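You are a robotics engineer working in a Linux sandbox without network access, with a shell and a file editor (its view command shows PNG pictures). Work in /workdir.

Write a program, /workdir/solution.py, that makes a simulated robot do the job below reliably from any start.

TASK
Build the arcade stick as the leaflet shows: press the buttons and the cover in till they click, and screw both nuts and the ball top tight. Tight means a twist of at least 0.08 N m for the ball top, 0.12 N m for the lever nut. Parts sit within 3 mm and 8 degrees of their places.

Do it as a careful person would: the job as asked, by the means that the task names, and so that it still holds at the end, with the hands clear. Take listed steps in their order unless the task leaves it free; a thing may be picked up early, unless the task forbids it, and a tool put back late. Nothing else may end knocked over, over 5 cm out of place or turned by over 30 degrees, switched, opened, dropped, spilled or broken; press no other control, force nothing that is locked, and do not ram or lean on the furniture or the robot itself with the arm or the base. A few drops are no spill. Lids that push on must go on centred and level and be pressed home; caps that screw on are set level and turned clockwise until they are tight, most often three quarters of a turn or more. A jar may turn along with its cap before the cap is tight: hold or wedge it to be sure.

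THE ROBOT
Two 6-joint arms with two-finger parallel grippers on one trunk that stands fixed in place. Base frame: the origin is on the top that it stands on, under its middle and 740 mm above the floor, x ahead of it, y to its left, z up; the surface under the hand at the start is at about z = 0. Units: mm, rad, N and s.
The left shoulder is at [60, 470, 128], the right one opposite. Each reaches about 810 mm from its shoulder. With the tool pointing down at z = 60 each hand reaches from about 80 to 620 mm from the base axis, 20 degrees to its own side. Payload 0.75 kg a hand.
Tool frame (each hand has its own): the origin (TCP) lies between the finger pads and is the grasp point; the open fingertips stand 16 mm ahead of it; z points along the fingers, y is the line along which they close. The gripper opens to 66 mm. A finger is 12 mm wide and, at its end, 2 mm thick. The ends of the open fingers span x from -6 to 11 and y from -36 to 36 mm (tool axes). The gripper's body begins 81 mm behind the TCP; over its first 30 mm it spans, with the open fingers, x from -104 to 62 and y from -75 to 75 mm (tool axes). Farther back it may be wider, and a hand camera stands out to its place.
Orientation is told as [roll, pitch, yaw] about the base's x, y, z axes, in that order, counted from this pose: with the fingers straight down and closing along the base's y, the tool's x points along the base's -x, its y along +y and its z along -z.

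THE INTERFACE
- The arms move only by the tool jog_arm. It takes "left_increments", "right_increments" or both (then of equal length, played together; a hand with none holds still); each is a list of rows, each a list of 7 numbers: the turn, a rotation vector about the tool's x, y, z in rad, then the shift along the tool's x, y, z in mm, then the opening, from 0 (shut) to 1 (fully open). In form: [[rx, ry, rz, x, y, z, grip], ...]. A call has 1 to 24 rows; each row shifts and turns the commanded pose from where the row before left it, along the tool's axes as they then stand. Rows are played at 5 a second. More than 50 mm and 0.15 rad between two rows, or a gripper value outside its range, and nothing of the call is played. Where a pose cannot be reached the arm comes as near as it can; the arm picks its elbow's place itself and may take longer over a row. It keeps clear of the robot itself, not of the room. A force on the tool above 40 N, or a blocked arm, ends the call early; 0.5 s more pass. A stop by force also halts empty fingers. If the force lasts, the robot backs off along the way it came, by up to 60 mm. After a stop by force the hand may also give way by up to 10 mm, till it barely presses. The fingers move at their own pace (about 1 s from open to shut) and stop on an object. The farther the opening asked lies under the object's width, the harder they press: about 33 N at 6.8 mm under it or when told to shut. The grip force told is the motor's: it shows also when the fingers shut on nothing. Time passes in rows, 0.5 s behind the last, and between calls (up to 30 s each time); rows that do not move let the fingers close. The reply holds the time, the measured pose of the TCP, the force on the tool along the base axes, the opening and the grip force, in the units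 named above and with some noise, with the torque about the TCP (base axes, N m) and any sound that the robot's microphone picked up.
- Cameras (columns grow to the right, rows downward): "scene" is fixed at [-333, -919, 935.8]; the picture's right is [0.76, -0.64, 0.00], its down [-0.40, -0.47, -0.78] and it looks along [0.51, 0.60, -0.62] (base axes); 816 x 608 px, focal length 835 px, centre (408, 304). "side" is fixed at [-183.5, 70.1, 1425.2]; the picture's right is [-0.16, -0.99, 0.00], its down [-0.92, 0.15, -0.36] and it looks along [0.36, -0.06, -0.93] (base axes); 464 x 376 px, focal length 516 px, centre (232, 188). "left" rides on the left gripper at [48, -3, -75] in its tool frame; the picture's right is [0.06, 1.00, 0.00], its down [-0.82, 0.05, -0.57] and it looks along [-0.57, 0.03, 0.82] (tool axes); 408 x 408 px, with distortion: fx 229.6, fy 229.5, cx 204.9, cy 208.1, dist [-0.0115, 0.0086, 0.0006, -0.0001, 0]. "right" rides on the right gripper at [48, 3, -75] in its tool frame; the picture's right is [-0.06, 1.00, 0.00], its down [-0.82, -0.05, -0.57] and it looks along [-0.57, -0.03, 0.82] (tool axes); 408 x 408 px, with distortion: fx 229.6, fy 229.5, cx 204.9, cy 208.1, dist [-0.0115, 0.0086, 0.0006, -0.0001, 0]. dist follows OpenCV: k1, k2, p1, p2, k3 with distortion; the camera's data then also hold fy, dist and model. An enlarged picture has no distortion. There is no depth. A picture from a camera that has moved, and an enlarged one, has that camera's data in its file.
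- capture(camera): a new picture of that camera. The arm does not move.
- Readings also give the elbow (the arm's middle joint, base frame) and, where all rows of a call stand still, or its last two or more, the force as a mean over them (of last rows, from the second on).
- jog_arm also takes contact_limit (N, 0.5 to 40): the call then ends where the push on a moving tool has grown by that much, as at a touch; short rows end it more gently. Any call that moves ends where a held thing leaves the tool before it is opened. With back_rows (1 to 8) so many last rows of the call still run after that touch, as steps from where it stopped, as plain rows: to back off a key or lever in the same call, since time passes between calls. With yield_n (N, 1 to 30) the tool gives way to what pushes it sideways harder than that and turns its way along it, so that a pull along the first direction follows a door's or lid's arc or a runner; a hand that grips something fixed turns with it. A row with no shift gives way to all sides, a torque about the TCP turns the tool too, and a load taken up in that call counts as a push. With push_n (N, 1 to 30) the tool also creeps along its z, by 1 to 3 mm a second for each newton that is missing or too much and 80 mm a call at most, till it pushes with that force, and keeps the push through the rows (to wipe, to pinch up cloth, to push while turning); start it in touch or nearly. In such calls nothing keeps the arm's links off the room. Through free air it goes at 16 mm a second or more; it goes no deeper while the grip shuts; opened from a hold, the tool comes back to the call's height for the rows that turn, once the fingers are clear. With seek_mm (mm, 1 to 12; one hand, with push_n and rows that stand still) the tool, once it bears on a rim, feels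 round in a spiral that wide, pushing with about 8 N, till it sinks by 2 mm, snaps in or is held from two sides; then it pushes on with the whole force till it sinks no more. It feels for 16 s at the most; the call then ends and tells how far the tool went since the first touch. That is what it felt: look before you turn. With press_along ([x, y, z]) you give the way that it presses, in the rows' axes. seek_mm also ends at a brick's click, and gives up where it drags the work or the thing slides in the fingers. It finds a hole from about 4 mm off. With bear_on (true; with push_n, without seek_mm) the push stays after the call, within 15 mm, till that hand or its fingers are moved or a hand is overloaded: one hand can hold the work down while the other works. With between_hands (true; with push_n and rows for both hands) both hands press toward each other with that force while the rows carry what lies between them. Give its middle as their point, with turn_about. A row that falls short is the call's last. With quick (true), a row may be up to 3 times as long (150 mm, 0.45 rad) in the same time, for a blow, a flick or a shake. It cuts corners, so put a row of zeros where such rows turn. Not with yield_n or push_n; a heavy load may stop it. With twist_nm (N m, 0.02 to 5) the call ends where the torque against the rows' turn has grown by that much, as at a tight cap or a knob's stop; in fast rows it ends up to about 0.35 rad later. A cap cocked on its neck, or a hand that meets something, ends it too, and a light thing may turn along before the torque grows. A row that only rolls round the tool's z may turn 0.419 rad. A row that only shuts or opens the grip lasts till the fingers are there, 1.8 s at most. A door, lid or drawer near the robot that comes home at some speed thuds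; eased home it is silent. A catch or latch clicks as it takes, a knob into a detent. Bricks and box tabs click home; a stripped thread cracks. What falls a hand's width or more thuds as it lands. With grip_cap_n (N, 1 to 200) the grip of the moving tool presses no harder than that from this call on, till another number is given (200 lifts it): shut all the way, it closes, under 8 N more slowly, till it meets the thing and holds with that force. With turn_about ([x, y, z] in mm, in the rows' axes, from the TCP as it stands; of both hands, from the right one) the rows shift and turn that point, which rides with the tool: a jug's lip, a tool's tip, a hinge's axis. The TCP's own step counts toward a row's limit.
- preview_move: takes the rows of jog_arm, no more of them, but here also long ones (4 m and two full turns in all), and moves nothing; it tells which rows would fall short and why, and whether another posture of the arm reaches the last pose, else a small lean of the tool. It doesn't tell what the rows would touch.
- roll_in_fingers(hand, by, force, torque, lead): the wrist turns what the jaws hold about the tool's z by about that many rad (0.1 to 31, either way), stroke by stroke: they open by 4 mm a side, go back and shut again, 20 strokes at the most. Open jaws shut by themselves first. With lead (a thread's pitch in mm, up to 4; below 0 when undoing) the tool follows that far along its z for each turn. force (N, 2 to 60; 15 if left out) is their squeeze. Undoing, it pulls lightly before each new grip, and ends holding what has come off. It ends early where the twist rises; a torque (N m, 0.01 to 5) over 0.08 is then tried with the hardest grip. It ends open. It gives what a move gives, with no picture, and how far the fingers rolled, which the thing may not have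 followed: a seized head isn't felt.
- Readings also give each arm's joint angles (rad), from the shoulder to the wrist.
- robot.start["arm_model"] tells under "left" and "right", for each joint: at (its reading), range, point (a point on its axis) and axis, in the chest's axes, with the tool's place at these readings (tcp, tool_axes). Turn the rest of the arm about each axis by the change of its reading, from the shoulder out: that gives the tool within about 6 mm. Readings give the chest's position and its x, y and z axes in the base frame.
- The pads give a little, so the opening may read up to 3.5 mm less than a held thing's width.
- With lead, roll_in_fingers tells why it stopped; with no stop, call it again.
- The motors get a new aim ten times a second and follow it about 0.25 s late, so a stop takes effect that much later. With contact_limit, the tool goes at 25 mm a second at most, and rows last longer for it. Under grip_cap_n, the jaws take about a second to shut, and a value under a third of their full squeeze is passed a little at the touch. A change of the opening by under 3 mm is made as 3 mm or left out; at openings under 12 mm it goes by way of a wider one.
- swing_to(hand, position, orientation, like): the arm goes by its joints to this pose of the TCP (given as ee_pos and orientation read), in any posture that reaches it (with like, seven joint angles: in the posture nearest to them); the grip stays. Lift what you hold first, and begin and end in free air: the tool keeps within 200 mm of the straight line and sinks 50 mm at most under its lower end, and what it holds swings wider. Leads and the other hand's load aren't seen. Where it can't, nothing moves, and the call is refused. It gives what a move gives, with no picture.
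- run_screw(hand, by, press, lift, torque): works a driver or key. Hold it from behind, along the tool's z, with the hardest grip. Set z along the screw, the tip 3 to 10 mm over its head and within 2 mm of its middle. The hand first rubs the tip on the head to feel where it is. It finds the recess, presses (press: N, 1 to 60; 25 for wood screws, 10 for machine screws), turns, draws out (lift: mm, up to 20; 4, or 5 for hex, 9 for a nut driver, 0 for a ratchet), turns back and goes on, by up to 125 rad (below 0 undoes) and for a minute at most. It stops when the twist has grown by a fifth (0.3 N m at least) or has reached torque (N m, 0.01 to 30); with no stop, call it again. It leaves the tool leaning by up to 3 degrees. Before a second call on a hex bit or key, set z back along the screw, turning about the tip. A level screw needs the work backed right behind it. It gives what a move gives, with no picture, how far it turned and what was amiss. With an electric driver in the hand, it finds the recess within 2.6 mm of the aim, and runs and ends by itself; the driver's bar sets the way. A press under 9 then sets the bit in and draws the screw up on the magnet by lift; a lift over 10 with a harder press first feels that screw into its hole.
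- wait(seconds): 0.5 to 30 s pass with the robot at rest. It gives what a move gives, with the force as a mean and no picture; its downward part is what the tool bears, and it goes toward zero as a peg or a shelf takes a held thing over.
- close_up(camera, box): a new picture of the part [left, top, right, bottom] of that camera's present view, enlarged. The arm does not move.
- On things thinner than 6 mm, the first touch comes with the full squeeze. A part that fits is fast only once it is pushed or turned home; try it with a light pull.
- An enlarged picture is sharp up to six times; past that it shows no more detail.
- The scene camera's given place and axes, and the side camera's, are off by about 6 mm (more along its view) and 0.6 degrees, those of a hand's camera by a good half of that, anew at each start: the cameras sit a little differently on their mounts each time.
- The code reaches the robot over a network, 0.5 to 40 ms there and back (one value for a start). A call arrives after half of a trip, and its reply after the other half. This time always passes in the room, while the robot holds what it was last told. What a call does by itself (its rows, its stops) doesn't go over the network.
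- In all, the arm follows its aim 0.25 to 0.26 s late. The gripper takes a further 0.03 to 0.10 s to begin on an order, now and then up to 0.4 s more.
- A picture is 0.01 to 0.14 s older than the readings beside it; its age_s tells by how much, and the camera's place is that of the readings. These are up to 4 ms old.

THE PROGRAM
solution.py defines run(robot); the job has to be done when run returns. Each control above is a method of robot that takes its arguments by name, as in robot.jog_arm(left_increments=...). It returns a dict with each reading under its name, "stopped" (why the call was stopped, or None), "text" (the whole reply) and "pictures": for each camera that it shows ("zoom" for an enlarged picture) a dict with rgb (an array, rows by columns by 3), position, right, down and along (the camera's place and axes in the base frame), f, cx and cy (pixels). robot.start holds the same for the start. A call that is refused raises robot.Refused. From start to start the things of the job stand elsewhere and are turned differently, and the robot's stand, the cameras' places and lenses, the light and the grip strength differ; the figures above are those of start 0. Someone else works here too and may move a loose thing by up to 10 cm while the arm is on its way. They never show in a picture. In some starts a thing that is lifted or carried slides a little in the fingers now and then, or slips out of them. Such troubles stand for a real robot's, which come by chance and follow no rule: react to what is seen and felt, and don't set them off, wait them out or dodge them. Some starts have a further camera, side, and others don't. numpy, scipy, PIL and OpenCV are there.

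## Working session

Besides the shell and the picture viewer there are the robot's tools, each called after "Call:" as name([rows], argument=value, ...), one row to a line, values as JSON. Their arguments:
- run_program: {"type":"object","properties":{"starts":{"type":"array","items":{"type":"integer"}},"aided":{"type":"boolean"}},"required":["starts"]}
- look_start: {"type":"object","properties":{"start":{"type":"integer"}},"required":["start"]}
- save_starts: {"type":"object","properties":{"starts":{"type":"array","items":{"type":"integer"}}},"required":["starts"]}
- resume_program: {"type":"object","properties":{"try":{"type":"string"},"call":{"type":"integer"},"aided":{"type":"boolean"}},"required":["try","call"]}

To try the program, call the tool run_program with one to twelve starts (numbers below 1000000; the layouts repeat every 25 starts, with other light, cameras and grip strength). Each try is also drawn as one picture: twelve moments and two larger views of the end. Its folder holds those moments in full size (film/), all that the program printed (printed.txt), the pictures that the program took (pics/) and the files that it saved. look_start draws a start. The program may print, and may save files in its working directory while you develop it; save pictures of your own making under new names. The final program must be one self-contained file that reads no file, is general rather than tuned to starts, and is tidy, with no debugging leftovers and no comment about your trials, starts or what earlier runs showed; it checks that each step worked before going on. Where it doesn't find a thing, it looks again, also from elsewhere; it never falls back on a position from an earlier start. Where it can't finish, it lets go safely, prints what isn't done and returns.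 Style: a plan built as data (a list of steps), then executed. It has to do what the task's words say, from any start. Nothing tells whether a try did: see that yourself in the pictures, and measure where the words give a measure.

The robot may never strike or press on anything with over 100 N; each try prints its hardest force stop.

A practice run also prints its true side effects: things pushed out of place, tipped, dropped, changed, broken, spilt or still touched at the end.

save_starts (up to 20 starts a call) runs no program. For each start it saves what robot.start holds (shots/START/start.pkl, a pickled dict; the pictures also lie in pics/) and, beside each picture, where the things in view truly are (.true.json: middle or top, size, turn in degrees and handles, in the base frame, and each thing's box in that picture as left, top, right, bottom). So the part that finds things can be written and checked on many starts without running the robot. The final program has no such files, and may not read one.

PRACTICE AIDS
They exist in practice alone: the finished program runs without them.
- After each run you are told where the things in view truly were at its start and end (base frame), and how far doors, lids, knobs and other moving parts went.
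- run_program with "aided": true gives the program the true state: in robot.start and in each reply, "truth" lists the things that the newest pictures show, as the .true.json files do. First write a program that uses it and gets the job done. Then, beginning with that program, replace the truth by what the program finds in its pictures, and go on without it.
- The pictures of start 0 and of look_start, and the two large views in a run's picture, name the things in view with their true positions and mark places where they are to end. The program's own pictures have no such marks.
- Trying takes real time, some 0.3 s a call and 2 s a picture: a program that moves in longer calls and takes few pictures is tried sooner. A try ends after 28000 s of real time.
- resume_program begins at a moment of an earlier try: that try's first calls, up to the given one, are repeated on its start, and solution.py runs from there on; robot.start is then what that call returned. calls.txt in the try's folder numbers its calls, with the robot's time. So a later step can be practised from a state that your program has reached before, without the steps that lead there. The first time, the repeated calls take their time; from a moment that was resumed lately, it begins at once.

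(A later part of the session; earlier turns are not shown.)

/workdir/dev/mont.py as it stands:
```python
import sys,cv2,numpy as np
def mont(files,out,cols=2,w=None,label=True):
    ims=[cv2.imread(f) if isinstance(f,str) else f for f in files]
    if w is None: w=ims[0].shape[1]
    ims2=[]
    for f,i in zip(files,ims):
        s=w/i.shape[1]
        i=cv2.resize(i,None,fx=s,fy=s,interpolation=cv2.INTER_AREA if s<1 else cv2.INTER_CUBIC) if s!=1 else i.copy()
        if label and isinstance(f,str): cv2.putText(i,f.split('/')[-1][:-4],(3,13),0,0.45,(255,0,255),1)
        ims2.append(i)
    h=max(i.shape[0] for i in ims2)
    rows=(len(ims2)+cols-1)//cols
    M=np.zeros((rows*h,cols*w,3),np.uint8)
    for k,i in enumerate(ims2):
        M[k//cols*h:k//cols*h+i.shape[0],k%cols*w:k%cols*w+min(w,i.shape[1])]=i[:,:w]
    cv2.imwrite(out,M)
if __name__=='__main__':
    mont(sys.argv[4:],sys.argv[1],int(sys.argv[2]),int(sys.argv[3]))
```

Call:
run_program(starts=[112,113,114,115,116,117,118,119,120,121,126,135])

```text
start 112: the program ran to its end; ended at 1308 s after 761 calls; force stops 0; side effects: none; picture: runs/041_start112/film.png
truly, at the start (base frame, mm): arcade stick case middle [290.0, -26.0, 29.0], turned -91.0 degrees; lever unit middle [374.0, 452.0, 35.0], turned 171.0 degrees; shaft sleeve middle [43.0, 243.0, 16.0], turned 82.0 degrees; dust disc middle [436.0, 41.0, 5.0], turned -3.0 degrees; encoder board middle [305.0, 219.0, 11.0], turned 96.0 degrees; large push button middle [277.0, -305.0, 17.0], turned -93.0 degrees; large push button middle [347.0, -226.0, 17.0], turned -90.0 degrees; large push button middle [400.0, -318.0, 17.0], turned 162.0 degrees; large push button middle [422.0, -377.0, 17.0], turned -136.0 degrees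; large push button middle [555.0, -306.0, 13.0], turned 98.0 degrees; large push button middle [339.0, -308.0, 17.0], turned -93.0 degrees; large push button middle [463.0, -285.0, 13.0], turned -93.0 degrees; large push button middle [236.0, -354.0, 17.0], turned 114.0 degrees; small push button middle [128.0, -89.0, 13.0], turned 83.0 degrees; small push button middle [280.0, -243.0, 17.0], turned -93.0 degrees; small push button middle [352.0, -398.0, 17.0], turned 42.0 degrees
truly, at the end (base frame, mm): arcade stick case middle [292.0, -26.0, 29.0], turned -91.0 degrees; lever unit middle [268.0, 67.0, 58.0], turned -91.0 degrees; dust disc middle [268.0, 68.0, 57.0], turned -30.0 degrees; encoder board middle [355.0, 55.0, 34.0], turned 89.0 degrees; large push button middle [275.0, -20.0, 46.0], turned 25.0 degrees; large push button middle [234.0, -19.0, 46.0], turned -18.0 degrees; large push button middle [286.0, -61.0, 46.0], turned 41.0 degrees; large push button middle [245.0, -60.0, 46.0], turned 58.0 degrees; large push button middle [244.0, -101.0, 46.0], turned 67.0 degrees; large push button middle [285.0, -102.0, 46.0], turned 160.0 degrees; large push button middle [277.0, -143.0, 46.0], turned -169.0 degrees; large push button middle [236.0, -142.0, 46.0], turned -7.0 degrees; small push button middle [352.0, -104.0, 46.0], turned -26.0 degrees; small push button middle [353.0, -63.0, 46.0], turned -153.0 degrees; small push button middle [351.0, -145.0, 46.0], turned -94.0 degrees; bay cover middle [356.0, 54.0, 49.0], turned 89.0 degrees
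83 map off: {}
761 The arcade stick is built.

start 113: the program ran to its end; ended at 1379 s after 804 calls; force stops 0; side effects: none; picture: runs/041_start113/film.png
truly, at the start (base frame, mm): arcade stick case middle [275.0, -15.0, 29.0], turned -90.0 degrees; lever unit middle [249.0, 332.0, 39.0], turned -91.0 degrees; shaft sleeve middle [401.0, 74.0, 16.0], turned 143.0 degrees; dust disc middle [402.0, 283.0, 9.0], turned 14.0 degrees; encoder board middle [292.0, 226.0, 11.0], turned -91.0 degrees; large push button middle [284.0, -310.0, 17.0], turned -90.0 degrees; large push button middle [211.0, -460.0, 13.0], turned 41.0 degrees; large push button middle [409.0, -71.0, 13.0], turned -88.0 degrees; large push button middle [346.0, -248.0, 17.0], turned -90.0 degrees; large push button middle [424.0, -368.0, 17.0], turned -74.0 degrees; large push button middle [346.0, -310.0, 17.0], turned -90.0 degrees; large push button middle [552.0, -292.0, 13.0], turned -11.0 degrees; large push button middle [207.0, -390.0, 17.0], turned -1.0 degrees; small push button middle [76.0, -118.0, 13.0], turned -33.0 degrees; small push button middle [284.0, -248.0, 17.0], turned -90.0 degrees; small push button middle [497.0, -301.0, 13.0], turned 107.0 degrees
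truly, at the end (base frame, mm): arcade stick case middle [276.0, -15.0, 29.0], turned -90.0 degrees; lever unit middle [249.0, 77.0, 58.0], turned 90.0 degrees; dust disc middle [249.0, 77.0, 57.0], turned 135.0 degrees; encoder board middle [337.0, 67.0, 34.0], turned -90.0 degrees; large push button middle [259.0, -8.0, 46.0], turned 29.0 degrees; large push button middle [218.0, -8.0, 46.0], turned -152.0 degrees; large push button middle [230.0, -49.0, 46.0], turned -59.0 degrees; large push button middle [271.0, -50.0, 46.0], turned 112.0 degrees; large push button middle [230.0, -90.0, 46.0], turned 157.0 degrees; large push button middle [271.0, -91.0, 46.0], turned 163.0 degrees; large push button middle [264.0, -131.0, 46.0], turned -28.0 degrees; large push button middle [223.0, -131.0, 46.0], turned -166.0 degrees; small push button middle [338.0, -132.0, 46.0], turned -81.0 degrees; small push button middle [338.0, -50.0, 46.0], turned -150.0 degrees; small push button middle [338.0, -91.0, 46.0], turned 62.0 degrees; bay cover middle [338.0, 67.0, 49.0], turned 90.0 degrees
83 map off: {}
804 The arcade stick is built.

start 114: the program ran to its end; ended at 1466 s after 871 calls; force stops 0; side effects: none; picture: runs/041_start114/film.png
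truly, at the start (base frame, mm): arcade stick case middle [252.0, 1.0, 29.0], turned -94.0 degrees; lever unit middle [217.0, 354.0, 39.0], turned -171.0 degrees; shaft sleeve middle [484.0, 369.0, 16.0], turned -73.0 degrees; dust disc middle [314.0, 196.0, 9.0], turned -168.0 degrees; encoder board middle [566.0, 297.0, 7.0], turned -142.0 degrees; large push button middle [284.0, -310.0, 17.0], turned -90.0 degrees; large push button middle [426.0, -317.0, 17.0], turned 60.0 degrees; large push button middle [98.0, -291.0, 13.0], turned -37.0 degrees; large push button middle [503.0, -344.0, 13.0], turned -144.0 degrees; large push button middle [209.0, -322.0, 17.0], turned 82.0 degrees; large push button middle [346.0, -310.0, 17.0], turned -90.0 degrees; large push button middle [156.0, -313.0, 13.0], turned -1.0 degrees; large push button middle [272.0, -453.0, 13.0], turned 145.0 degrees; small push button middle [89.0, -135.0, 13.0], turned 156.0 degrees; small push button middle [284.0, -248.0, 17.0], turned -90.0 degrees; small push button middle [422.0, -137.0, 13.0], turned 31.0 degrees
truly, at the end (base frame, mm): arcade stick case middle [250.0, 6.0, 29.0], turned -94.0 degrees; lever unit middle [231.0, 100.0, 58.0], turned -95.0 degrees; shaft sleeve middle [231.0, 100.0, 68.0], turned 22.0 degrees; dust disc middle [231.0, 100.0, 57.0], turned 53.0 degrees; encoder board middle [318.0, 83.0, 34.0], turned 86.0 degrees; large push button middle [234.0, 13.0, 46.0], turned 27.0 degrees; large push button middle [193.0, 16.0, 46.0], turned -139.0 degrees; large push button middle [202.0, -26.0, 46.0], turned 50.0 degrees; large push button middle [243.0, -29.0, 46.0], turned 108.0 degrees; large push button middle [199.0, -67.0, 46.0], turned -56.0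 degrees; large push button middle [240.0, -70.0, 46.0], turned 162.0 degrees; large push button middle [189.0, -107.0, 46.0], turned -111.0 degrees; large push button middle [230.0, -110.0, 46.0], turned 66.0 degrees; small push button middle [307.0, -74.0, 46.0], turned 33.0 degrees; small push button middle [309.0, -34.0, 46.0], turned -155.0 degrees; small push button middle [304.0, -115.0, 46.0], turned -167.0 degrees
83 map off: {}
871 The arcade stick is built.

start 115: the program ran to its end; ended at 1345 s after 761 calls; force stops 0; side effects: none; picture: runs/041_start115/film.png
truly, at the start (base frame, mm): arcade stick case middle [276.0, -25.0, 29.0], turned -92.0 degrees; lever unit middle [208.0, 341.0, 39.0], turned 102.0 degrees; shaft sleeve middle [411.0, 32.0, 16.0], turned -91.0 degrees; dust disc middle [576.0, 255.0, 5.0], turned 58.0 degrees; encoder board middle [275.0, 249.0, 11.0], turned -90.0 degrees; large push button middle [284.0, -310.0, 17.0], turned -90.0 degrees; large push button middle [212.0, -235.0, 17.0], turned -121.0 degrees; large push button middle [465.0, -452.0, 13.0], turned 162.0 degrees; large push button middle [420.0, -65.0, 13.0], turned 11.0 degrees; large push button middle [224.0, -479.0, 13.0], turned -89.0 degrees; large push button middle [346.0, -310.0, 17.0], turned -90.0 degrees; large push button middle [333.0, -384.0, 17.0], turned 80.0 degrees; large push button middle [131.0, -71.0, 13.0], turned 1.0 degrees; small push button middle [281.0, -491.0, 13.0], turned -37.0 degrees; small push button middle [284.0, -248.0, 17.0], turned -90.0 degrees; small push button middle [534.0, -308.0, 13.0], turned 89.0 degrees
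truly, at the end (base frame, mm): arcade stick case middle [277.0, -21.0, 29.0], turned -92.0 degrees; lever unit middle [255.0, 71.0, 58.0], turned -92.0 degrees; shaft sleeve middle [254.0, 71.0, 68.0], turned -131.0 degrees; dust disc middle [254.0, 72.0, 57.0], turned 55.0 degrees; encoder board middle [342.0, 57.0, 34.0], turned -92.0 degrees; large push button middle [260.0, -15.0, 46.0], turned 29.0 degrees; large push button middle [219.0, -13.0, 46.0], turned -18.0 degrees; large push button middle [271.0, -56.0, 46.0], turned 99.0 degrees; large push button middle [230.0, -55.0, 46.0], turned 39.0 degrees; large push button middle [228.0, -96.0, 46.0], turned 134.0 degrees; large push button middle [269.0, -97.0, 46.0], turned 164.0 degrees; large push button middle [219.0, -136.0, 46.0], turned -146.0 degrees; small push button middle [337.0, -59.0, 46.0], turned -55.0 degrees; small push button middle [336.0, -100.0, 46.0], turned -168.0 degrees; small push button middle [334.0, -141.0, 46.0], turned 117.0 degrees; bay cover middle [342.0, 58.0, 49.0], turned 88.0 degrees
83 map off: {}
110 Trying again: the cover has moved
761 The arcade stick is built.

start 116: the program ran to its end; ended at 1290 s after 770 calls; force stops 0; side effects: none; picture: runs/041_start116/film.png
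truly, at the start (base frame, mm): arcade stick case middle [285.0, -12.0, 29.0], turned -88.0 degrees; lever unit middle [257.0, 348.0, 39.0], turned -90.0 degrees; shaft sleeve middle [558.0, 213.0, 16.0], turned 152.0 degrees; dust disc middle [234.0, 442.0, 5.0], turned -145.0 degrees; encoder board middle [301.0, 242.0, 11.0], turned -90.0 degrees; large push button middle [284.0, -310.0, 17.0], turned -90.0 degrees; large push button middle [231.0, -392.0, 17.0], turned -58.0 degrees; large push button middle [216.0, -268.0, 17.0], turned -43.0 degrees; large push button middle [499.0, -280.0, 13.0], turned -76.0 degrees; large push button middle [331.0, -467.0, 13.0], turned -96.0 degrees; large push button middle [346.0, -310.0, 17.0], turned -90.0 degrees; large push button middle [415.0, -387.0, 17.0], turned 103.0 degrees; large push button middle [420.0, -232.0, 17.0], turned -84.0 degrees; small push button middle [267.0, -482.0, 13.0], turned -139.0 degrees; small push button middle [284.0, -248.0, 17.0], turned -90.0 degrees; small push button middle [416.0, -290.0, 17.0], turned -93.0 degrees
truly, at the end (base frame, mm): arcade stick case middle [286.0, -10.0, 29.0], turned -89.0 degrees; lever unit middle [256.0, 82.0, 58.0], turned 91.0 degrees; shaft sleeve middle [257.0, 81.0, 68.0], turned 145.0 degrees; dust disc middle [257.0, 82.0, 57.0], turned -54.0 degrees; encoder board middle [346.0, 74.0, 34.0], turned -88.0 degrees; large push button middle [269.0, -5.0, 46.0], turned 31.0 degrees; large push button middle [228.0, -6.0, 46.0], turned -163.0 degrees; large push button middle [282.0, -45.0, 46.0], turned -134.0 degrees; large push button middle [241.0, -46.0, 46.0], turned -165.0 degrees; large push button middle [242.0, -87.0, 46.0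], turned 130.0 degrees; large push button middle [283.0, -86.0, 46.0], turned 165.0 degrees; large push button middle [277.0, -128.0, 46.0], turned -48.0 degrees; large push button middle [236.0, -129.0, 46.0], turned 83.0 degrees; small push button middle [349.0, -44.0, 46.0], turned -153.0 degrees; small push button middle [351.0, -126.0, 46.0], turned -178.0 degrees; small push button middle [350.0, -85.0, 46.0], turned -120.0 degrees
83 map off: {}
770 The arcade stick is built.

start 117: the program ran to its end; ended at 1318 s after 761 calls; force stops 0; side effects: none; picture: runs/041_start117/film.png
truly, at the start (base frame, mm): arcade stick case middle [265.0, -10.0, 29.0], turned -88.0 degrees; lever unit middle [257.0, 348.0, 39.0], turned -90.0 degrees; shaft sleeve middle [490.0, 227.0, 16.0], turned -6.0 degrees; dust disc middle [121.0, 207.0, 5.0], turned -177.0 degrees; encoder board middle [415.0, 103.0, 7.0], turned -99.0 degrees; large push button middle [284.0, -310.0, 17.0], turned -90.0 degrees; large push button middle [245.0, -490.0, 13.0], turned 0.0 degrees; large push button middle [198.0, -394.0, 17.0], turned -33.0 degrees; large push button middle [269.0, -370.0, 17.0], turned -118.0 degrees; large push button middle [344.0, -381.0, 17.0], turned 83.0 degrees; large push button middle [346.0, -310.0, 17.0], turned -90.0 degrees; large push button middle [86.0, -142.0, 13.0], turned -34.0 degrees; large push button middle [424.0, -397.0, 17.0], turned 135.0 degrees; small push button middle [350.0, -267.0, 17.0], turned -91.0 degrees; small push button middle [284.0, -248.0, 17.0], turned -90.0 degrees; small push button middle [414.0, -125.0, 13.0], turned 112.0 degrees
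truly, at the end (base frame, mm): arcade stick case middle [265.0, -11.0, 29.0], turned -87.0 degrees; lever unit middle [234.0, 80.0, 58.0], turned 93.0 degrees; shaft sleeve middle [234.0, 79.0, 68.0], turned -1.0 degrees; dust disc middle [234.0, 79.0, 57.0], turned -10.0 degrees; encoder board middle [323.0, 74.0, 34.0], turned 93.0 degrees; large push button middle [248.0, -6.0, 46.0], turned 32.0 degrees; large push button middle [207.0, -7.0, 46.0], turned -176.0 degrees; large push button middle [221.0, -48.0, 46.0], turned 176.0 degrees; large push button middle [262.0, -46.0, 46.0], turned 124.0 degrees; large push button middle [223.0, -89.0, 46.0], turned -126.0 degrees; large push button middle [264.0, -87.0, 46.0], turned 168.0 degrees; large push button middle [259.0, -128.0, 46.0], turned 177.0 degrees; large push button middle [218.0, -130.0, 46.0], turned 2.0 degrees; small push button middle [331.0, -84.0, 46.0], turned 166.0 degrees; small push button middle [329.0, -43.0, 46.0], turned -148.0 degrees; small push button middle [332.0, -125.0, 46.0], turned 26.0 degrees
83 map off: {}
761 The arcade stick is built.

start 118: the program ran to its end; ended at 1643 s after 1002 calls; force stops 0; side effects: none; picture: runs/041_start118/film.png
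truly, at the start (base frame, mm): arcade stick case middle [271.0, -29.0, 29.0], turned -94.0 degrees; lever unit middle [283.0, 450.0, 35.0], turned -43.0 degrees; shaft sleeve middle [409.0, -66.0, 16.0], turned -100.0 degrees; dust disc middle [504.0, 251.0, 5.0], turned -137.0 degrees; encoder board middle [404.0, 335.0, 11.0], turned -88.0 degrees; large push button middle [284.0, -310.0, 17.0], turned -90.0 degrees; large push button middle [410.0, -328.0, 17.0], turned 83.0 degrees; large push button middle [222.0, -496.0, 13.0], turned -18.0 degrees; large push button middle [273.0, -388.0, 17.0], turned -118.0 degrees; large push button middle [222.0, -248.0, 17.0], turned -90.0 degrees; large push button middle [346.0, -310.0, 17.0], turned -90.0 degrees; large push button middle [405.0, -440.0, 13.0], turned 113.0 degrees; large push button middle [118.0, -163.0, 13.0], turned 152.0 degrees; small push button middle [558.0, -271.0, 13.0], turned -78.0 degrees; small push button middle [284.0, -248.0, 17.0], turned -90.0 degrees; small push button middle [67.0, -257.0, 13.0], turned -107.0 degrees
truly, at the end (base frame, mm): arcade stick case middle [269.0, -26.0, 29.0], turned -94.0 degrees; lever unit middle [249.0, 68.0, 58.0], turned 87.0 degrees; shaft sleeve middle [249.0, 67.0, 68.0], turned -5.0 degrees; dust disc middle [250.0, 67.0, 57.0], turned -156.0 degrees; encoder board middle [337.0, 52.0, 34.0], turned -94.0 degrees; large push button middle [253.0, -19.0, 46.0], turned 28.0 degrees; large push button middle [212.0, -16.0, 46.0], turned -131.0 degrees; large push button middle [221.0, -58.0, 46.0], turned -169.0 degrees; large push button middle [262.0, -61.0, 46.0], turned 15.0 degrees; large push button middle [219.0, -99.0, 46.0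], turned 86.0 degrees; large push button middle [260.0, -101.0, 46.0], turned 162.0 degrees; large push button middle [209.0, -139.0, 46.0], turned -116.0 degrees; large push button middle [250.0, -142.0, 46.0], turned 43.0 degrees; small push button middle [324.0, -147.0, 46.0], turned -52.0 degrees; small push button middle [329.0, -65.0, 46.0], turned -154.0 degrees; small push button middle [326.0, -106.0, 46.0], turned 129.0 degrees
83 map off: {}
130 Trying again: the cover is not on its seat
200 Trying again: the cover does not go onto its seat
1002 The arcade stick is built.

start 119: the program ran to its end; ended at 1405 s after 841 calls; force stops 0; side effects: none; picture: runs/041_start119/film.png
truly, at the start (base frame, mm): arcade stick case middle [266.0, 4.0, 29.0], turned -88.0 degrees; lever unit middle [257.0, 348.0, 39.0], turned -90.0 degrees; shaft sleeve middle [132.0, 198.0, 16.0], turned 152.0 degrees; dust disc middle [32.0, 228.0, 5.0], turned -128.0 degrees; encoder board middle [253.0, 471.0, 7.0], turned -136.0 degrees; large push button middle [284.0, -310.0, 17.0], turned -90.0 degrees; large push button middle [428.0, -76.0, 13.0], turned -153.0 degrees; large push button middle [71.0, -109.0, 13.0], turned 164.0 degrees; large push button middle [417.0, -176.0, 13.0], turned 119.0 degrees; large push button middle [279.0, -453.0, 13.0], turned -39.0 degrees; large push button middle [346.0, -310.0, 17.0], turned -90.0 degrees; large push button middle [232.0, -323.0, 17.0], turned 132.0 degrees; large push button middle [388.0, -378.0, 17.0], turned -5.0 degrees; small push button middle [130.0, -300.0, 13.0], turned -141.0 degrees; small push button middle [284.0, -248.0, 17.0], turned -90.0 degrees; small push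 button middle [490.0, -394.0, 13.0], turned 35.0 degrees
truly, at the end (base frame, mm): arcade stick case middle [269.0, 4.0, 29.0], turned -89.0 degrees; lever unit middle [241.0, 96.0, 58.0], turned 91.0 degrees; shaft sleeve middle [241.0, 96.0, 68.0], turned -44.0 degrees; dust disc middle [241.0, 95.0, 57.0], turned 46.0 degrees; encoder board middle [328.0, 88.0, 34.0], turned -89.0 degrees; large push button middle [210.0, 9.0, 46.0], turned 47.0 degrees; large push button middle [251.0, 10.0, 46.0], turned -93.0 degrees; large push button middle [223.0, -32.0, 46.0], turned 16.0 degrees; large push button middle [264.0, -31.0, 46.0], turned -45.0 degrees; large push button middle [224.0, -73.0, 46.0], turned -111.0 degrees; large push button middle [265.0, -72.0, 46.0], turned 168.0 degrees; large push button middle [259.0, -113.0, 46.0], turned 15.0 degrees; large push button middle [218.0, -114.0, 46.0], turned 121.0 degrees; small push button middle [333.0, -112.0, 46.0], turned 114.0 degrees; small push button middle [332.0, -71.0, 46.0], turned -163.0 degrees; small push button middle [331.0, -30.0, 46.0], turned 8.0 degrees
83 map off: {}
509 Trying again: the lever unit is no longer where it was
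841 The arcade stick is built.

start 120: the program ran to its end; ended at 1679 s after 1020 calls; force stops 0; side effects: none; picture: runs/041_start120/film.png
truly, at the start (base frame, mm): arcade stick case middle [288.0, -20.0, 29.0], turned -90.0 degrees; lever unit middle [257.0, 348.0, 39.0], turned -90.0 degrees; shaft sleeve middle [368.0, 342.0, 20.0], turned -174.0 degrees; dust disc middle [197.0, 466.0, 5.0], turned -176.0 degrees; encoder board middle [301.0, 242.0, 11.0], turned -90.0 degrees; large push button middle [284.0, -310.0, 17.0], turned -90.0 degrees; large push button middle [360.0, -453.0, 13.0], turned -130.0 degrees; large push button middle [488.0, -302.0, 13.0], turned 77.0 degrees; large push button middle [371.0, -224.0, 17.0], turned 123.0 degrees; large push button middle [238.0, -483.0, 13.0], turned -124.0 degrees; large push button middle [346.0, -310.0, 17.0], turned -90.0 degrees; large push button middle [207.0, -341.0, 17.0], turned 13.0 degrees; large push button middle [323.0, -390.0, 17.0], turned -120.0 degrees; small push button middle [95.0, -87.0, 13.0], turned -59.0 degrees; small push button middle [284.0, -248.0, 17.0], turned -90.0 degrees; small push button middle [439.0, -169.0, 13.0], turned -34.0 degrees
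truly, at the end (base frame, mm): arcade stick case middle [288.0, -15.0, 29.0], turned -91.0 degrees; lever unit middle [262.0, 77.0, 58.0], turned 90.0 degrees; shaft sleeve middle [262.0, 77.0, 68.0], turned -49.0 degrees; dust disc middle [262.0, 77.0, 57.0], turned 132.0 degrees; encoder board middle [351.0, 66.0, 34.0], turned -90.0 degrees; large push button middle [271.0, -9.0, 46.0], turned 31.0 degrees; large push button middle [230.0, -9.0, 46.0], turned 97.0 degrees; large push button middle [283.0, -50.0, 46.0], turned -25.0 degrees; large push button middle [242.0, -50.0, 46.0], turned -132.0 degrees; large push button middle [241.0, -91.0, 46.0], turned 93.0 degrees; large push button middle [282.0, -91.0, 46.0], turned 166.0 degrees; large push button middle [233.0, -132.0, 46.0], turned -78.0 degrees; large push button middle [274.0, -132.0, 46.0], turned 76.0 degrees; small push button middle [348.0, -133.0, 46.0], turned -105.0 degrees; small push button middle [349.0, -51.0, 46.0], turned -151.0 degrees; small push button middle [349.0, -92.0, 46.0], turned 147.0 degrees
83 map off: {}
761 Trying again: the dust disc has slipped out
856 Trying again: the dust disc does not go onto its seat
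1020 The arcade stick is built.

start 121: the program ran to its end; ended at 2221 s after 946 calls; force stops 0; side effects: none; picture: runs/041_start121/film.png
truly, at the start (base frame, mm): arcade stick case middle [269.0, -30.0, 29.0], turned -89.0 degrees; lever unit middle [222.0, 337.0, 39.0], turned -101.0 degrees; shaft sleeve middle [236.0, 151.0, 16.0], turned -68.0 degrees; dust disc middle [534.0, 250.0, 5.0], turned -7.0 degrees; encoder board middle [599.0, 334.0, 7.0], turned -121.0 degrees; large push button middle [284.0, -310.0, 17.0], turned -90.0 degrees; large push button middle [413.0, -223.0, 17.0], turned 87.0 degrees; large push button middle [200.0, -396.0, 17.0], turned -142.0 degrees; large push button middle [491.0, -263.0, 13.0], turned 30.0 degrees; large push button middle [409.0, -63.0, 13.0], turned 110.0 degrees; large push button middle [346.0, -310.0, 17.0], turned -90.0 degrees; large push button middle [406.0, -276.0, 17.0], turned -86.0 degrees; large push button middle [376.0, -461.0, 13.0], turned 155.0 degrees; small push button middle [303.0, -397.0, 17.0], turned -155.0 degrees; small push button middle [284.0, -248.0, 17.0], turned -90.0 degrees; small push button middle [510.0, -373.0, 13.0], turned 96.0 degrees
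truly, at the end (base frame, mm): arcade stick case middle [269.0, -30.0, 29.0], turned -89.0 degrees; lever unit middle [326.0, 165.0, 42.0], turned 91.0 degrees; shaft sleeve middle [236.0, 151.0, 16.0], turned -68.0 degrees; dust disc middle [534.0, 250.0, 5.0], turned -7.0 degrees; encoder board middle [331.0, 53.0, 34.0], turned 91.0 degrees; large push button middle [252.0, -24.0, 46.0], turned 31.0 degrees; large push button middle [211.0, -25.0, 46.0], turned 165.0 degrees; large push button middle [224.0, -66.0, 46.0], turned 66.0 degrees; large push button middle [265.0, -65.0, 46.0], turned 31.0 degrees; large push button middle [225.0, -107.0, 46.0], turned 159.0 degrees; large push button middle [266.0, -106.0, 46.0], turned 167.0 degrees; large push button middle [219.0, -148.0, 46.0], turned -148.0 degrees; large push button middle [260.0, -147.0, 46.0], turned 83.0 degrees; small push button middle [333.0, -146.0, 46.0], turned 69.0 degrees; small push button middle [333.0, -105.0, 46.0], turned -164.0 degrees; small push button middle [332.0, -64.0, 46.0], turned 68.0 degrees
83 map off: {}
104 Trying again: the left hand cannot seat the encoder board
114 Trying again: the encoder board is no longer where it was
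597 Trying again: the lever unit has slipped out
627 Trying again: the fingers find no room round the lever unit
CRASH ValueError('cannot reshape array of size 0 into shape (0,newaxis,2)')

start 126: the program ran to its end; ended at 1433 s after 847 calls; force stops 0; side effects: none; picture: runs/041_start126/film.png
truly, at the start (base frame, mm): arcade stick case middle [275.0, -15.0, 29.0], turned -90.0 degrees; lever unit middle [257.0, 348.0, 39.0], turned -90.0 degrees; shaft sleeve middle [356.0, 318.0, 20.0], turned 54.0 degrees; dust disc middle [475.0, 250.0, 5.0], turned -165.0 degrees; encoder board middle [301.0, 242.0, 11.0], turned -90.0 degrees; large push button middle [284.0, -310.0, 17.0], turned -90.0 degrees; large push button middle [368.0, -248.0, 17.0], turned 134.0 degrees; large push button middle [238.0, -394.0, 17.0], turned 27.0 degrees; large push button middle [387.0, -397.0, 17.0], turned -77.0 degrees; large push button middle [108.0, -120.0, 13.0], turned 88.0 degrees; large push button middle [346.0, -310.0, 17.0], turned -90.0 degrees; large push button middle [206.0, -281.0, 17.0], turned -27.0 degrees; large push button middle [408.0, -326.0, 17.0], turned -172.0 degrees; small push button middle [41.0, -335.0, 13.0], turned -17.0 degrees; small push button middle [284.0, -248.0, 17.0], turned -90.0 degrees; small push button middle [425.0, -96.0, 13.0], turned 53.0 degrees
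truly, at the end (base frame, mm): arcade stick case middle [276.0, -15.0, 29.0], turned -90.0 degrees; lever unit middle [250.0, 78.0, 58.0], turned 89.0 degrees; shaft sleeve middle [250.0, 78.0, 68.0], turned -179.0 degrees; dust disc middle [249.0, 79.0, 57.0], turned -78.0 degrees; encoder board middle [339.0, 67.0, 34.0], turned -90.0 degrees; large push button middle [259.0, -8.0, 46.0], turned 30.0 degrees; large push button middle [218.0, -8.0, 46.0], turned -106.0 degrees; large push button middle [230.0, -49.0, 46.0], turned -52.0 degrees; large push button middle [271.0, -50.0, 46.0], turned 54.0 degrees; large push button middle [229.0, -90.0, 46.0], turned -136.0 degrees; large push button middle [270.0, -91.0, 46.0], turned 164.0 degrees; large push button middle [222.0, -131.0, 46.0], turned -115.0 degrees; large push button middle [263.0, -131.0, 46.0], turned 83.0 degrees; small push button middle [337.0, -132.0, 46.0], turned -168.0 degrees; small push button middle [338.0, -50.0, 46.0], turned -151.0 degrees; small push button middle [337.0, -91.0, 46.0], turned -31.0 degrees
83 map off: {}
847 The arcade stick is built.

start 135: the program ran to its end; ended at 710 s after 423 calls; force stops 0; side effects: none; picture: runs/041_start135/film.png
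truly, at the start (base frame, mm): arcade stick case middle [260.0, 29.0, 29.0], turned -86.0 degrees; lever unit middle [245.0, 409.0, 39.0], turned -98.0 degrees; shaft sleeve middle [435.0, 378.0, 20.0], turned 132.0 degrees; dust disc middle [492.0, 421.0, 5.0], turned -177.0 degrees; encoder board middle [322.0, 538.0, 7.0], turned 59.0 degrees; large push button middle [284.0, -260.0, 17.0], turned -90.0 degrees; large push button middle [404.0, -328.0, 17.0], turned -54.0 degrees; large push button middle [178.0, -421.0, 13.0], turned -168.0 degrees; large push button middle [278.0, -415.0, 13.0], turned 3.0 degrees; large push button middle [427.0, -29.0, 13.0], turned -80.0 degrees; large push button middle [346.0, -260.0, 17.0], turned -90.0 degrees; large push button middle [432.0, -245.0, 17.0], turned 99.0 degrees; large push button middle [415.0, -108.0, 13.0], turned -116.0 degrees; small push button middle [166.0, -272.0, 13.0], turned 135.0 degrees; small push button middle [284.0, -198.0, 17.0], turned -90.0 degrees; small push button middle [504.0, -195.0, 13.0], turned 3.0 degrees
truly, at the end (base frame, mm): arcade stick case middle [260.0, 29.0, 29.0], turned -86.0 degrees; lever unit middle [245.0, 409.0, 39.0], turned -98.0 degrees; shaft sleeve middle [435.0, 378.0, 20.0], turned 132.0 degrees; dust disc middle [492.0, 421.0, 5.0], turned -177.0 degrees; large push button middle [243.0, 34.0, 46.0], turned 19.0 degrees; large push button middle [202.0, 31.0, 46.0], turned 55.0 degrees; large push button middle [319.0, -195.0, 20.0], turned 121.0 degrees; large push button middle [258.0, -6.0, 46.0], turned -98.0 degrees; large push button middle [427.0, -29.0, 13.0], turned -80.0 degrees; large push button middle [347.0, -259.0, 17.0],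 turned -90.0 degrees; large push button middle [433.0, -244.0, 17.0], turned 99.0 degrees; large push button middle [415.0, -108.0, 13.0], turned -116.0 degrees; small push button middle [327.0, -42.0, 46.0], turned 108.0 degrees; small push button middle [325.0, -1.0, 46.0], turned -163.0 degrees; small push button middle [330.0, -83.0, 46.0], turned 66.0 degrees; bay cover middle [316.0, 115.0, 49.0], turned 94.0 degrees
83 map off: {}
397 Trying again: the yellow button does not go onto its seat
399 Trying again: there is no room to set the yellow button down
400 Trying again: there is no room to set the yellow button down
401 Trying again: there is no room to set the yellow button down
402 Trying again: there is no room to set the yellow button down
403 Trying again: there is no room to set the yellow button down
404 Trying again: there is no room to set the yellow button down
405 Trying again: there is no room to set the yellow button down
406 Trying again: there is no room to set the yellow button down
407 Trying again: there is no room to set the yellow button down
408 Stopped: the yellow button could not be fitted
423 Not done: yellow button, green button, green button, blue button, blue button, lever unit, nut, nut, sleeve, dust disc, ball top
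```

```bash
cd /workdir; cp -r src bak/src_run041; grep -n "== step 8" runs/041_start135/log.txt; sed -n '/== step 8/,$p' runs/041_start135/log.txt | cut -c1-140 | head -90
```

```text
196:== step 8 yellow button
== step 8 yellow button
330   grasp right [ 177.15 -417.18    0.  ] 6.98 45.7 22.0 True
333     raw [-0.08 -0.04  1.03 -0.07  0.07 -0.  ] 411 671
335     raw [ 0.54  0.15 -0.87 -0.2   0.27 -0.  ] 433 624
340   width 31.9 [ 1.05  1.08 -0.78] [1.3, 1.4, -0.7]
341     tipped  [ 1.67  0.4  -0.45  1.18 -4.9  -0.01] 420 540
341     in hand [ 0.05 -0.02 -0.02 -0.02  0.01 -0.  ] 389 501 w 31.9
341   held [-2.46 -0.03 28.78]
345     tipped  [ 1.84  0.5  -0.72  1.52 -5.6  -0.  ] 218 541
345     in hand [-0.1  -0.02 -0.15  0.   -0.   -0.  ] 186 500 w 31.9
345   held [-2.39 -0.02 28.89]
346     case [-0.43 -0.57 -0.07] [ 0.08  0.05 -0.05] 553 644
348     case [ 0.16 -0.19 -0.08] [ 0.1   0.02 -0.01] 395 475
348   off [0.31 0.15 2.88]
349   down 11.5 [ 2.83  1.12 14.88] [-0.2, -1.1, 8.3]
352     tipped  [ 0.64  0.43 -0.62  1.08 -1.94 -0.  ] 209 504
352     in hand [-0.09  0.02  0.04  0.   -0.    0.  ] 187 502 w 31.9
352   held [-2.32  0.02 28.92]
353     case [0.1  0.02 0.07] [0.09 0.05 0.06] 545 643
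355     case [ 0.14  0.19 -0.06] [ 0.12 -0.09 -0.06] 400 485
355   off [ 0.25 -0.29  5.49]
356   down 11.5 [ 2.18  1.13 15.04] [-0.3, -0.9, 6.9]
359     tipped  [ 2.89  0.69 -0.68  2.06 -7.94 -0.01] 219 543
359     in hand [ 0.11  0.02 -0.29  0.01  0.    0.  ] 196 501 w 31.9
359   held [-2.43  0.01 28.97]
360     case [-0.4  -0.17  0.02] [0.11 0.02 0.03] 544 637
362     case [0.11 0.17 0.09] [ 0.11 -0.02 -0.03] 410 490
362   off [ 2.73 -0.55  5.83]
364     case [ 0.24 -0.05  0.16] [ 0.13 -0.05  0.03] 391 471
364   off [0.53 0.54 2.28]
366     case [-0.22 -0.17 -0.14] [ 0.14 -0.06  0.01] 372 465
366   off [ 0.26 -0.74  1.78]
367   down 11.5 [ 1.89  0.52 14.  ] [0.2, 0.3, 7.8]
370     tipped  [  4.24   0.15  -0.04   1.76 -16.63  -0.39] 229 555
370     in hand [ 0.04 -0.09 -0.58 -0.    0.01 -0.  ] 190 502 w 31.9
370   held [-2.46 -0.07 29.15]
371     case [-0.16  0.12 -0.05] [0.1  0.02 0.  ] 534 630
373     case [ 0.12 -0.06 -0.15] [ 0.07 -0.03 -0.04] 391 476
373   off [ 0.19 -0.02  4.16]
374   down 11.5 [ 2.16  1.36 16.09] [-0.5, -1.9, 8.2]
377     tipped  [ 2.8   0.27 -0.28  1.29 -9.92 -0.09] 210 516
377     in hand [-0.42 -0.27  0.55  0.   -0.01 -0.  ] 187 498 w 31.9
377   held [-1.94 -0.22 29.04]
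378     case [ 0.18 -0.06 -0.11] [ 0.09 -0.    0.06] 537 630
380     case [-0.14  0.34  0.02] [ 0.12 -0.04 -0.05] 400 478
380   off [ 1.36 -0.06  5.11]
382     case [ 0.14 -0.19 -0.1 ] [ 0.12 -0.04 -0.01] 398 479
382   off [-0.33 -0.18  4.  ]
383   down 11.5 [ 1.89  1.69 14.85] [-1.7, 0.9, 10.0]
386     tipped  [  4.61   0.87  -0.54   2.36 -13.92  -0.19] 222 519
386     in hand [-0.07  0.01  0.16  0.   -0.01  0.  ] 191 499 w 31.9
386   held [-1.88 -0.2  29.01]
387     case [-0.19 -0.05  0.04] [0.11 0.05 0.04] 546 641
389     case [0.36 0.01 0.24] [ 0.1  -0.05 -0.04] 398 482
389   off [-0.99 -0.78  4.56]
391     case [-0.29  0.02  0.04] [ 0.15 -0.02  0.01] 388 472
391   off [ 0.16 -0.9   3.55]
393     case [ 0.04 -0.09  0.03] [ 0.12 -0.04 -0.01] 400 480
393   off [0.25 2.13 4.36]
395     case [ 0.13  0.14 -0.14] [ 0.06  0.01 -0.02] 382 475
395   off [-0.85 -0.18  3.3 ]
396   down 11.5 [ 1.85  1.12 15.81] [-0.7, -0.9, 9.9]
Trying again: the yellow button does not go onto its seat
[ck 397] trouble
Trying again: there is no room to set the yellow button down
[ck 399] trouble
Trying again: there is no room to set the yellow button down
[ck 400] trouble
Trying again: there is no room to set the yellow button down
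[ck 401] trouble
Trying again: there is no room to set the yellow button down
[ck 402] trouble
Trying again: there is no room to set the yellow button down
[ck 403] trouble
Trying again: there is no room to set the yellow button down
[ck 404] trouble
Trying again: there is no room to set the yellow button down
[ck 405] trouble
Trying again: there is no room to set the yellow button down
[ck 406] trouble
Trying again: there is no room to set the yellow button down
[ck 407] trouble
Stopped: the yellow button could not be fitted
411     tipped  [ 11.09   2.49   3.42   1.7  -20.04  -0.53] 219 537
411     in hand [ 11.09   2.49   3.42   1.7  -20.04  -0.53] 219 537 w 31.9
411   held [-11.19  -0.69  21.67]
421     located [(-83, np.float64(0.29), 158), (-74, np.float64(0.3), 152), (-9, np.float64(0.34), 156), (815, np.float64(0.77), 82), (238, 
421     locate time 12.96
421   examined yellow button [ 320.9  -198.72   23.  ] 0.77 [ 324.05 -201.93   17.48] 82.78 True
Not done: yellow button, green button, green button, blue button, blue button, lever unit, nut, nut, sleeve, dust disc, ball top
```

```bash
cd /workdir; sed -n '/== step 13/,$p' runs/041_start121/log.txt | cut -c1-200 | head -70; sed -n '1,/== step 1 /p' runs/041_start121/log.txt | cut -c1-140 | head -40
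```

```text
== step 13 lever unit
585   grasp left [221.59 337.42   4.  ] 3.58 21 12.0 True
588     raw [-0.14  0.06 -0.9   0.05  0.12 -0.06] 182 286
590     raw [ 0.34  0.01 -1.21  0.13 -0.01  0.1 ] 153 233
594   width 8.1 [ 0.17  0.19 -0.17] [1.4, -3.2, 6.0]
595     tipped  [-0.15  0.15  0.16  0.15 -0.23 -0.43] 120 170
595     in hand [-0.25  0.11  0.16  0.   -0.   -0.44] 116 169 w 8.1
595   held [-6.94 -0.25 56.45]
Trying again: the lever unit has slipped out
[ck 597] trouble
602   leads [] [array([223.33,  81.17,  64.  ]), array([221.77, 215.79,  14.  ])]
610     located [(-188, np.float64(0.15), 172), (-265, np.float64(0.08), 153), (-261, np.float64(0.06), 169), (-201, np.float64(0.08), 101), (-163, np.float64(0.09), 100), (-170, np.float64(0.15), 80)
610     locate time 16.41
610   examined lever unit [223.33  81.17  64.  ] 0.06 [203.19  65.61   7.18] 28.71 True
617     located [(-49, np.float64(0.2), 174), (-47, np.float64(0.22), 147), (-235, np.float64(0.08), 175), (-249, np.float64(0.02), 94), (-202, np.float64(0.11), 95), (-271, np.float64(0.0), 82), (-10
617     locate time 15.12
617   examined lever unit [221.77 215.79  14.  ] 0.33 [232.14 174.28 -27.5 ] 51.11 True
621   leads [] [array([269.81, 266.39,  14.  ]), array([237.49,  55.04,  64.  ])]
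627     located [(-82, np.float64(0.12), 178), (61, np.float64(0.51), 178), (-79, np.float64(0.11), 174), (-232, np.float64(0.08), 98), (-257, np.float64(0.07), 78), (-184, np.float64(0.11), 75), (-22
627     locate time 14.68
627   examined lever unit [237.49  55.04  64.  ] 0.51 [236.51  54.25  58.75] 178.74 True
627   examined lever unit [235.88  53.84  24.61] 0 True
Trying again: the fingers find no room round the lever unit
[ck 627] trouble
630   leads [] [array([ 390.78, -263.21,   14.  ]), array([406.84, 207.21,  14.  ])]
639     located [(-226, np.float64(0.09), 155), (-261, np.float64(0.06), 174), (-327, np.float64(0.03), 129), (-174, np.float64(0.04), 78), (-256, np.float64(0.07), 101), (-159, np.float64(0.07), 78),
639     locate time 15.37
639   examined lever unit [406.84 207.21  14.  ] 0.17 [421.43 214.01 -32.51] 26.04 True
651     located [(-96, np.float64(0.24), 131), (-81, np.float64(0.26), 130), (-137, np.float64(0.2), 134), (-263, np.float64(0.09), 102), (-207, np.float64(0.13), 101), (-250, np.float64(0.11), 101), 
651     locate time 13.85
651   examined lever unit [ 390.78 -263.21   14.  ] 0.37 [ 387.6  -210.3   -30.25] 47.15 True
655   leads [] [array([321.6 , 279.51,  14.  ]), array([243.97,  38.86,  64.  ])]
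662     located [(-146, np.float64(0.18), 129), (-280, np.float64(0.05), 154), (-320, np.float64(-0.01), 158), (-210, np.float64(0.1), 96), (-248, np.float64(0.09), 80), (-190, np.float64(0.12), 100),
662     locate time 14.75
662   examined lever unit [243.97  38.86  64.  ] 0.09 [250.51  45.95  18.96] 22.75 True
671     located [(-243, np.float64(0.07), 155), (-326, np.float64(0.0), 126), (-285, np.float64(0.06), 159), (-366, np.float64(0.02), 79), (-279, np.float64(0.08), 94), (-321, np.float64(0.06), 79), (
671     locate time 15.16
671   examined lever unit [321.6  279.51  14.  ] 0.07 [346.35 258.78  63.19] 155.6 True
674   leads [] [array([262.05,  31.43,  64.  ]), array([279.54, 233.7 ,  14.  ])]
681     located [(-190, np.float64(0.15), 125), (-179, np.float64(0.14), 127), (-205, np.float64(0.1), 154), (-183, np.float64(0.14), 98), (-213, np.float64(0.12), 77), (-292, np.float64(0.07), 81), (
681     locate time 18.33
681   examined lever unit [262.05  31.43  64.  ] 0.08 [248.84  39.7   13.77] 7.84 True
689     located [(-310, np.float64(0.05), 157), (-211, np.float64(0.09), 149), (-237, np.float64(0.08), 176), (-268, np.float64(-0.02), 80), (-294, np.float64(0.02), 98), (-262, np.float64(0.11), 77),
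689     locate time 15.7
689   examined lever unit [279.54 233.7   14.  ] -0.0 [278.45 216.77 -34.2 ] 2.6 True
732   leads [] [array([370.72, 268.16,  14.  ]), array([ 395.35, -235.56,   14.  ]), array([ 399.08, -233.72,   14.  ]), array([ 257.92, -173.77,   64.  ]), array([ 193.6 , -122.92,   64.  ]), array([
739     located [(-274, np.float64(0.06), 156), (-234, np.float64(0.11), 128), (-210, np.float64(0.1), 152), (-218, np.float64(0.09), 99), (-255, np.float64(0.01), 97), (-315, np.float64(0.04), 105), 
739     locate time 13.34
739   examined lever unit [230.08  35.39  64.  ] 0.02 [229.9   54.12  17.28] 1.44 True
748     located [(-202, np.float64(0.13), 130), (-8, np.float64(0.32), 139), (-273, np.float64(0.07), 153), (-306, np.float64(0.02), 80), (-127, np.float64(0.16), 80), (-281, np.float64(0.06), 99), (-
748     locate time 18.32
748   examined lever unit [192.55 -64.36  64.  ] 0.32 [214.28 -61.68  53.78] 139.37 True
756     located [(-208, np.float64(0.13), 160), (-118, np.float64(0.21), 177), (-104, np.float64(0.23), 129), (-35, np.float64(0.29), 87), (-65, np.float64(0.22), 127), (-115, np.float64(0.21), 91), (
756     locate time 16.18
756   examined lever unit [ 193.6  -122.92   64.  ] 0.31 [ 203.29 -159.64   31.84] 30.53 True
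766     located [(-205, np.float64(0.12), 178), (-250, np.float64(0.09), 159), (-265, np.float64(0.07), 175), (-192, np.float64(0.09), 102), (-256, np.float64(0.07), 78), (-272, np.float64(0.05), 95),
766     locate time 13.93
766   examined lever unit [220.81  81.2   64.  ] 0.44 [193.04  65.36  10.05] 43.65 True
773     located [(-198, np.float64(0.11), 155), (-239, np.float64(0.04), 153), (-59, np.float64(0.17), 179), (-112, np.float64(0.2), 101), (-188, np.float64(0.09), 98), (-352, np.float64(0.02), 101), 
773     locate time 15.25
773   examined lever unit [250.14  95.01  64.  ] 0.17 [243.38  80.92  68.28] 179.71 True
783     located [(-252, np.float64(0.06), 170), (-307, np.float64(0.0), 128), (-260, np.float64(0.08), 176), (-239, np.float64(0.11), 82), (-228, np.float64(0.11), 97), (-143, np.float64(0.16), 103), 
783     locate time 16.47
783   examined lever unit [ 257.92 -173.77   64.  ] 0.34 [ 243.76 -153.54   10.97] 4.76 True
793     located [(-261, np.float64(0.06), 132), (-259, np.float64(0.06), 129), (-90, np.float64(0.24), 157), (-284, np.float64(0.09), 105), (-271, np.float64(0.05), 80), (-257, np.float64(0.07), 83), 
793     locate time 13.93
793   examined lever unit [202.66  99.51  64.  ] 0.36 [187.76  77.08  20.14] 27.17 True
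803     located [(-282, np.float64(0.03), 172), (-270, np.float64(0.03), 156), (-215, np.float64(0.1), 130), (-215, np.float64(0.13), 104), (-203, np.float64(0.14), 100), (-145, np.float64(0.18), 103)
803     locate time 14.42
803   examined lever unit [ 226.46 -244.89   14.  ] 0.21 [ 197.3  -257.51  -28.49] 22.48 True
map off: {}
[ck 83] surveyed
== step 0 encoder board
83   grasp left [597.61 333.57   0.  ] 7.45 28 22.0 True
85     raw [-0.01 -0.01  0.01  0.   -0.08 -0.01] 291 397
87     raw [ 0.02 -0.13  0.14 -0.06  0.01 -0.03] 244 286
92   width 15.0 [-1.62  0.33 -1.43] [1.1, 0.5, 6.8]
93     tipped  [-0.04  0.11 -0.05 -0.58 -1.   -0.02] 208 242
93     in hand [ 0.03  0.15 -0.18 -0.02 -0.01 -0.08] 199 242 w 15.0
93   held [ 1.02 -0.03 21.52]
97     tipped  [ 0.2   0.55 -2.5   5.3  -0.15  0.72] 157 189
97     in hand [ 0.2   0.55 -2.5   5.3  -0.15  0.72] 157 189 w 14.7
97   held [-0.1  -0.26 23.01]
98     case [ 0.11 -0.19  0.22] [-0.05 -0.11  0.02] 264 295
100     case [-0.32  0.    0.13] [-0.07 -0.1  -0.01] 202 218
100   off [-0.21  0.36  3.65]
101   down 15.33 [ 0.09  0.35 13.43] [-2.3, 3.1, 0.3]
102   down 7.67 [ 1.26 -0.81  7.12] [0.4, -0.5, 1.2]
103   down 0.0 [ 0.87 -0.53  2.74] [4.8, -5.1, 1.7]
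Trying again: the left hand cannot seat the encoder board
[ck 104] trouble
108     tipped  [-0.04 -0.2  -1.15 -2.61 -0.24 -0.06] 189 211
108     in hand [-0.05 -0.06 -0.81 -0.01 -0.01  0.02] 166 212 w 14.7
108   held [-0.23 -0.23 23.38]
111   grasp left [342.03 258.98   4.  ] 1.48 28 0.0 True
Trying again: the encoder board is no longer where it was
[ck 114] trouble
117   leads [array([342.32, 257.31,  11.7 ])] [array([336.16, 262.29,  14.  ]), array([314.4 , 424.55,  14.  ])]
126     located [(221, np.float64(0.67), 169), (165, np.float64(0.59), 166), (7, np.float64(0.35), 178), (-269, np.float64(0.03), 82), (-241
126     locate time 13.32
126   examined encoder board [342.32 257.31  11.7 ] 0.87 [341.78 257.05   9.97] 9.83 True
126   grasp left [341.78 257.05   9.97] 2.74 28 0.0 True
129     raw [ 0.29 -0.07  0.01 -0.22 -0.12  0.07] 338 380
131     raw [-0.18 -0.34 -0.05  0.1   0.06 -0.08] 284 307
133   width 15.0 [-0.2  -0.93 -0.79] [1.6, 1.1, 6.4]
134     tipped  [-0.   -0.06  0.19  0.1  -0.02  0.06] 196 232
134     in hand [-0.   -0.05  0.2   0.   -0.    0.06] 196 233 w 15.0
134   held [ 2.63 -0.   20.36]
137     tipped  [ 0.01  0.07 -2.69 -0.14 -0.14  0.17] 202 243
137     in hand [ 0.01  0.07 -2.69 -0.14 -0.14  0.17] 202 243 w 15.0
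```

```bash
cd /workdir; tail -12 runs/041_start121/log.txt | cut -c1-160; cd runs/041_start121; ls f0*.jpg; python3 ../../dev/mont.py ../../v/a.png 3 520 f0602.jpg f0621.jpg f0630.jpg f0655.jpg f0674.jpg $(ls film/* | tail -1); cd ../041_start135; python3 ../../dev/mont.py ../../v/b.png 3 520 o0335.jpg o0341.jpg o0345.jpg o0352.jpg o0386.jpg o0411.jpg
```

```text
  File "solution.py", line 708, in edge_score
    rows = rows[view.tells(carry(seen, rows[:, :3]))]
                ~~~~~~~~~~^^^^^^^^^^^^^^^^^^^^^^^^^^
  File "solution.py", line 266, in tells
    return self.shows(points) & (self.sample(self.glare, self.pixels(points)) < 0.5)
           ~~~~~~~~~~^^^^^^^^
  File "solution.py", line 262, in shows
    return (points[..., 2] > 20) & (self.sample(self.free, self.pixels(points), cv2.BORDER_CONSTANT) > 0.99)
                                    ~~~~~~~~~~~^^^^^^^^^^^^^^^^^^^^^^^^^^^^^^^^^^^^^^^^^^^^^^^^^^^^^
  File "solution.py", line 256, in sample
    grid = np.atleast_3d(pixels.astype(np.float32)).reshape(len(pixels), -1, 2)
ValueError: cannot reshape array of size 0 into shape (0,newaxis,2)
f0117.jpg
f0602.jpg
f0621.jpg
f0630.jpg
f0655.jpg
f0674.jpg
f0732.jpg
f0866.jpg[ WARN:0@0.021] global loadsave.cpp:275 findDecoder imread_('o0411.jpg'): can't open/read file: check file path/integrity
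Traceback (most recent call last):
  File "/workdir/runs/041_start135/../../dev/mont.py", line 18, in <module>
    mont(sys.argv[4:],sys.argv[1],int(sys.argv[2]),int(sys.argv[3]))
    ~~~~^^^^^^^^^^^^^^^^^^^^^^^^^^^^^^^^^^^^^^^^^^^^^^^^^^^^^^^^^^^^
  File "/workdir/runs/041_start135/../../dev/mont.py", line 7, in mont
    s=w/i.shape[1]
        ^^^^^^^
AttributeError: 'NoneType' object has no attribute 'shape'
```

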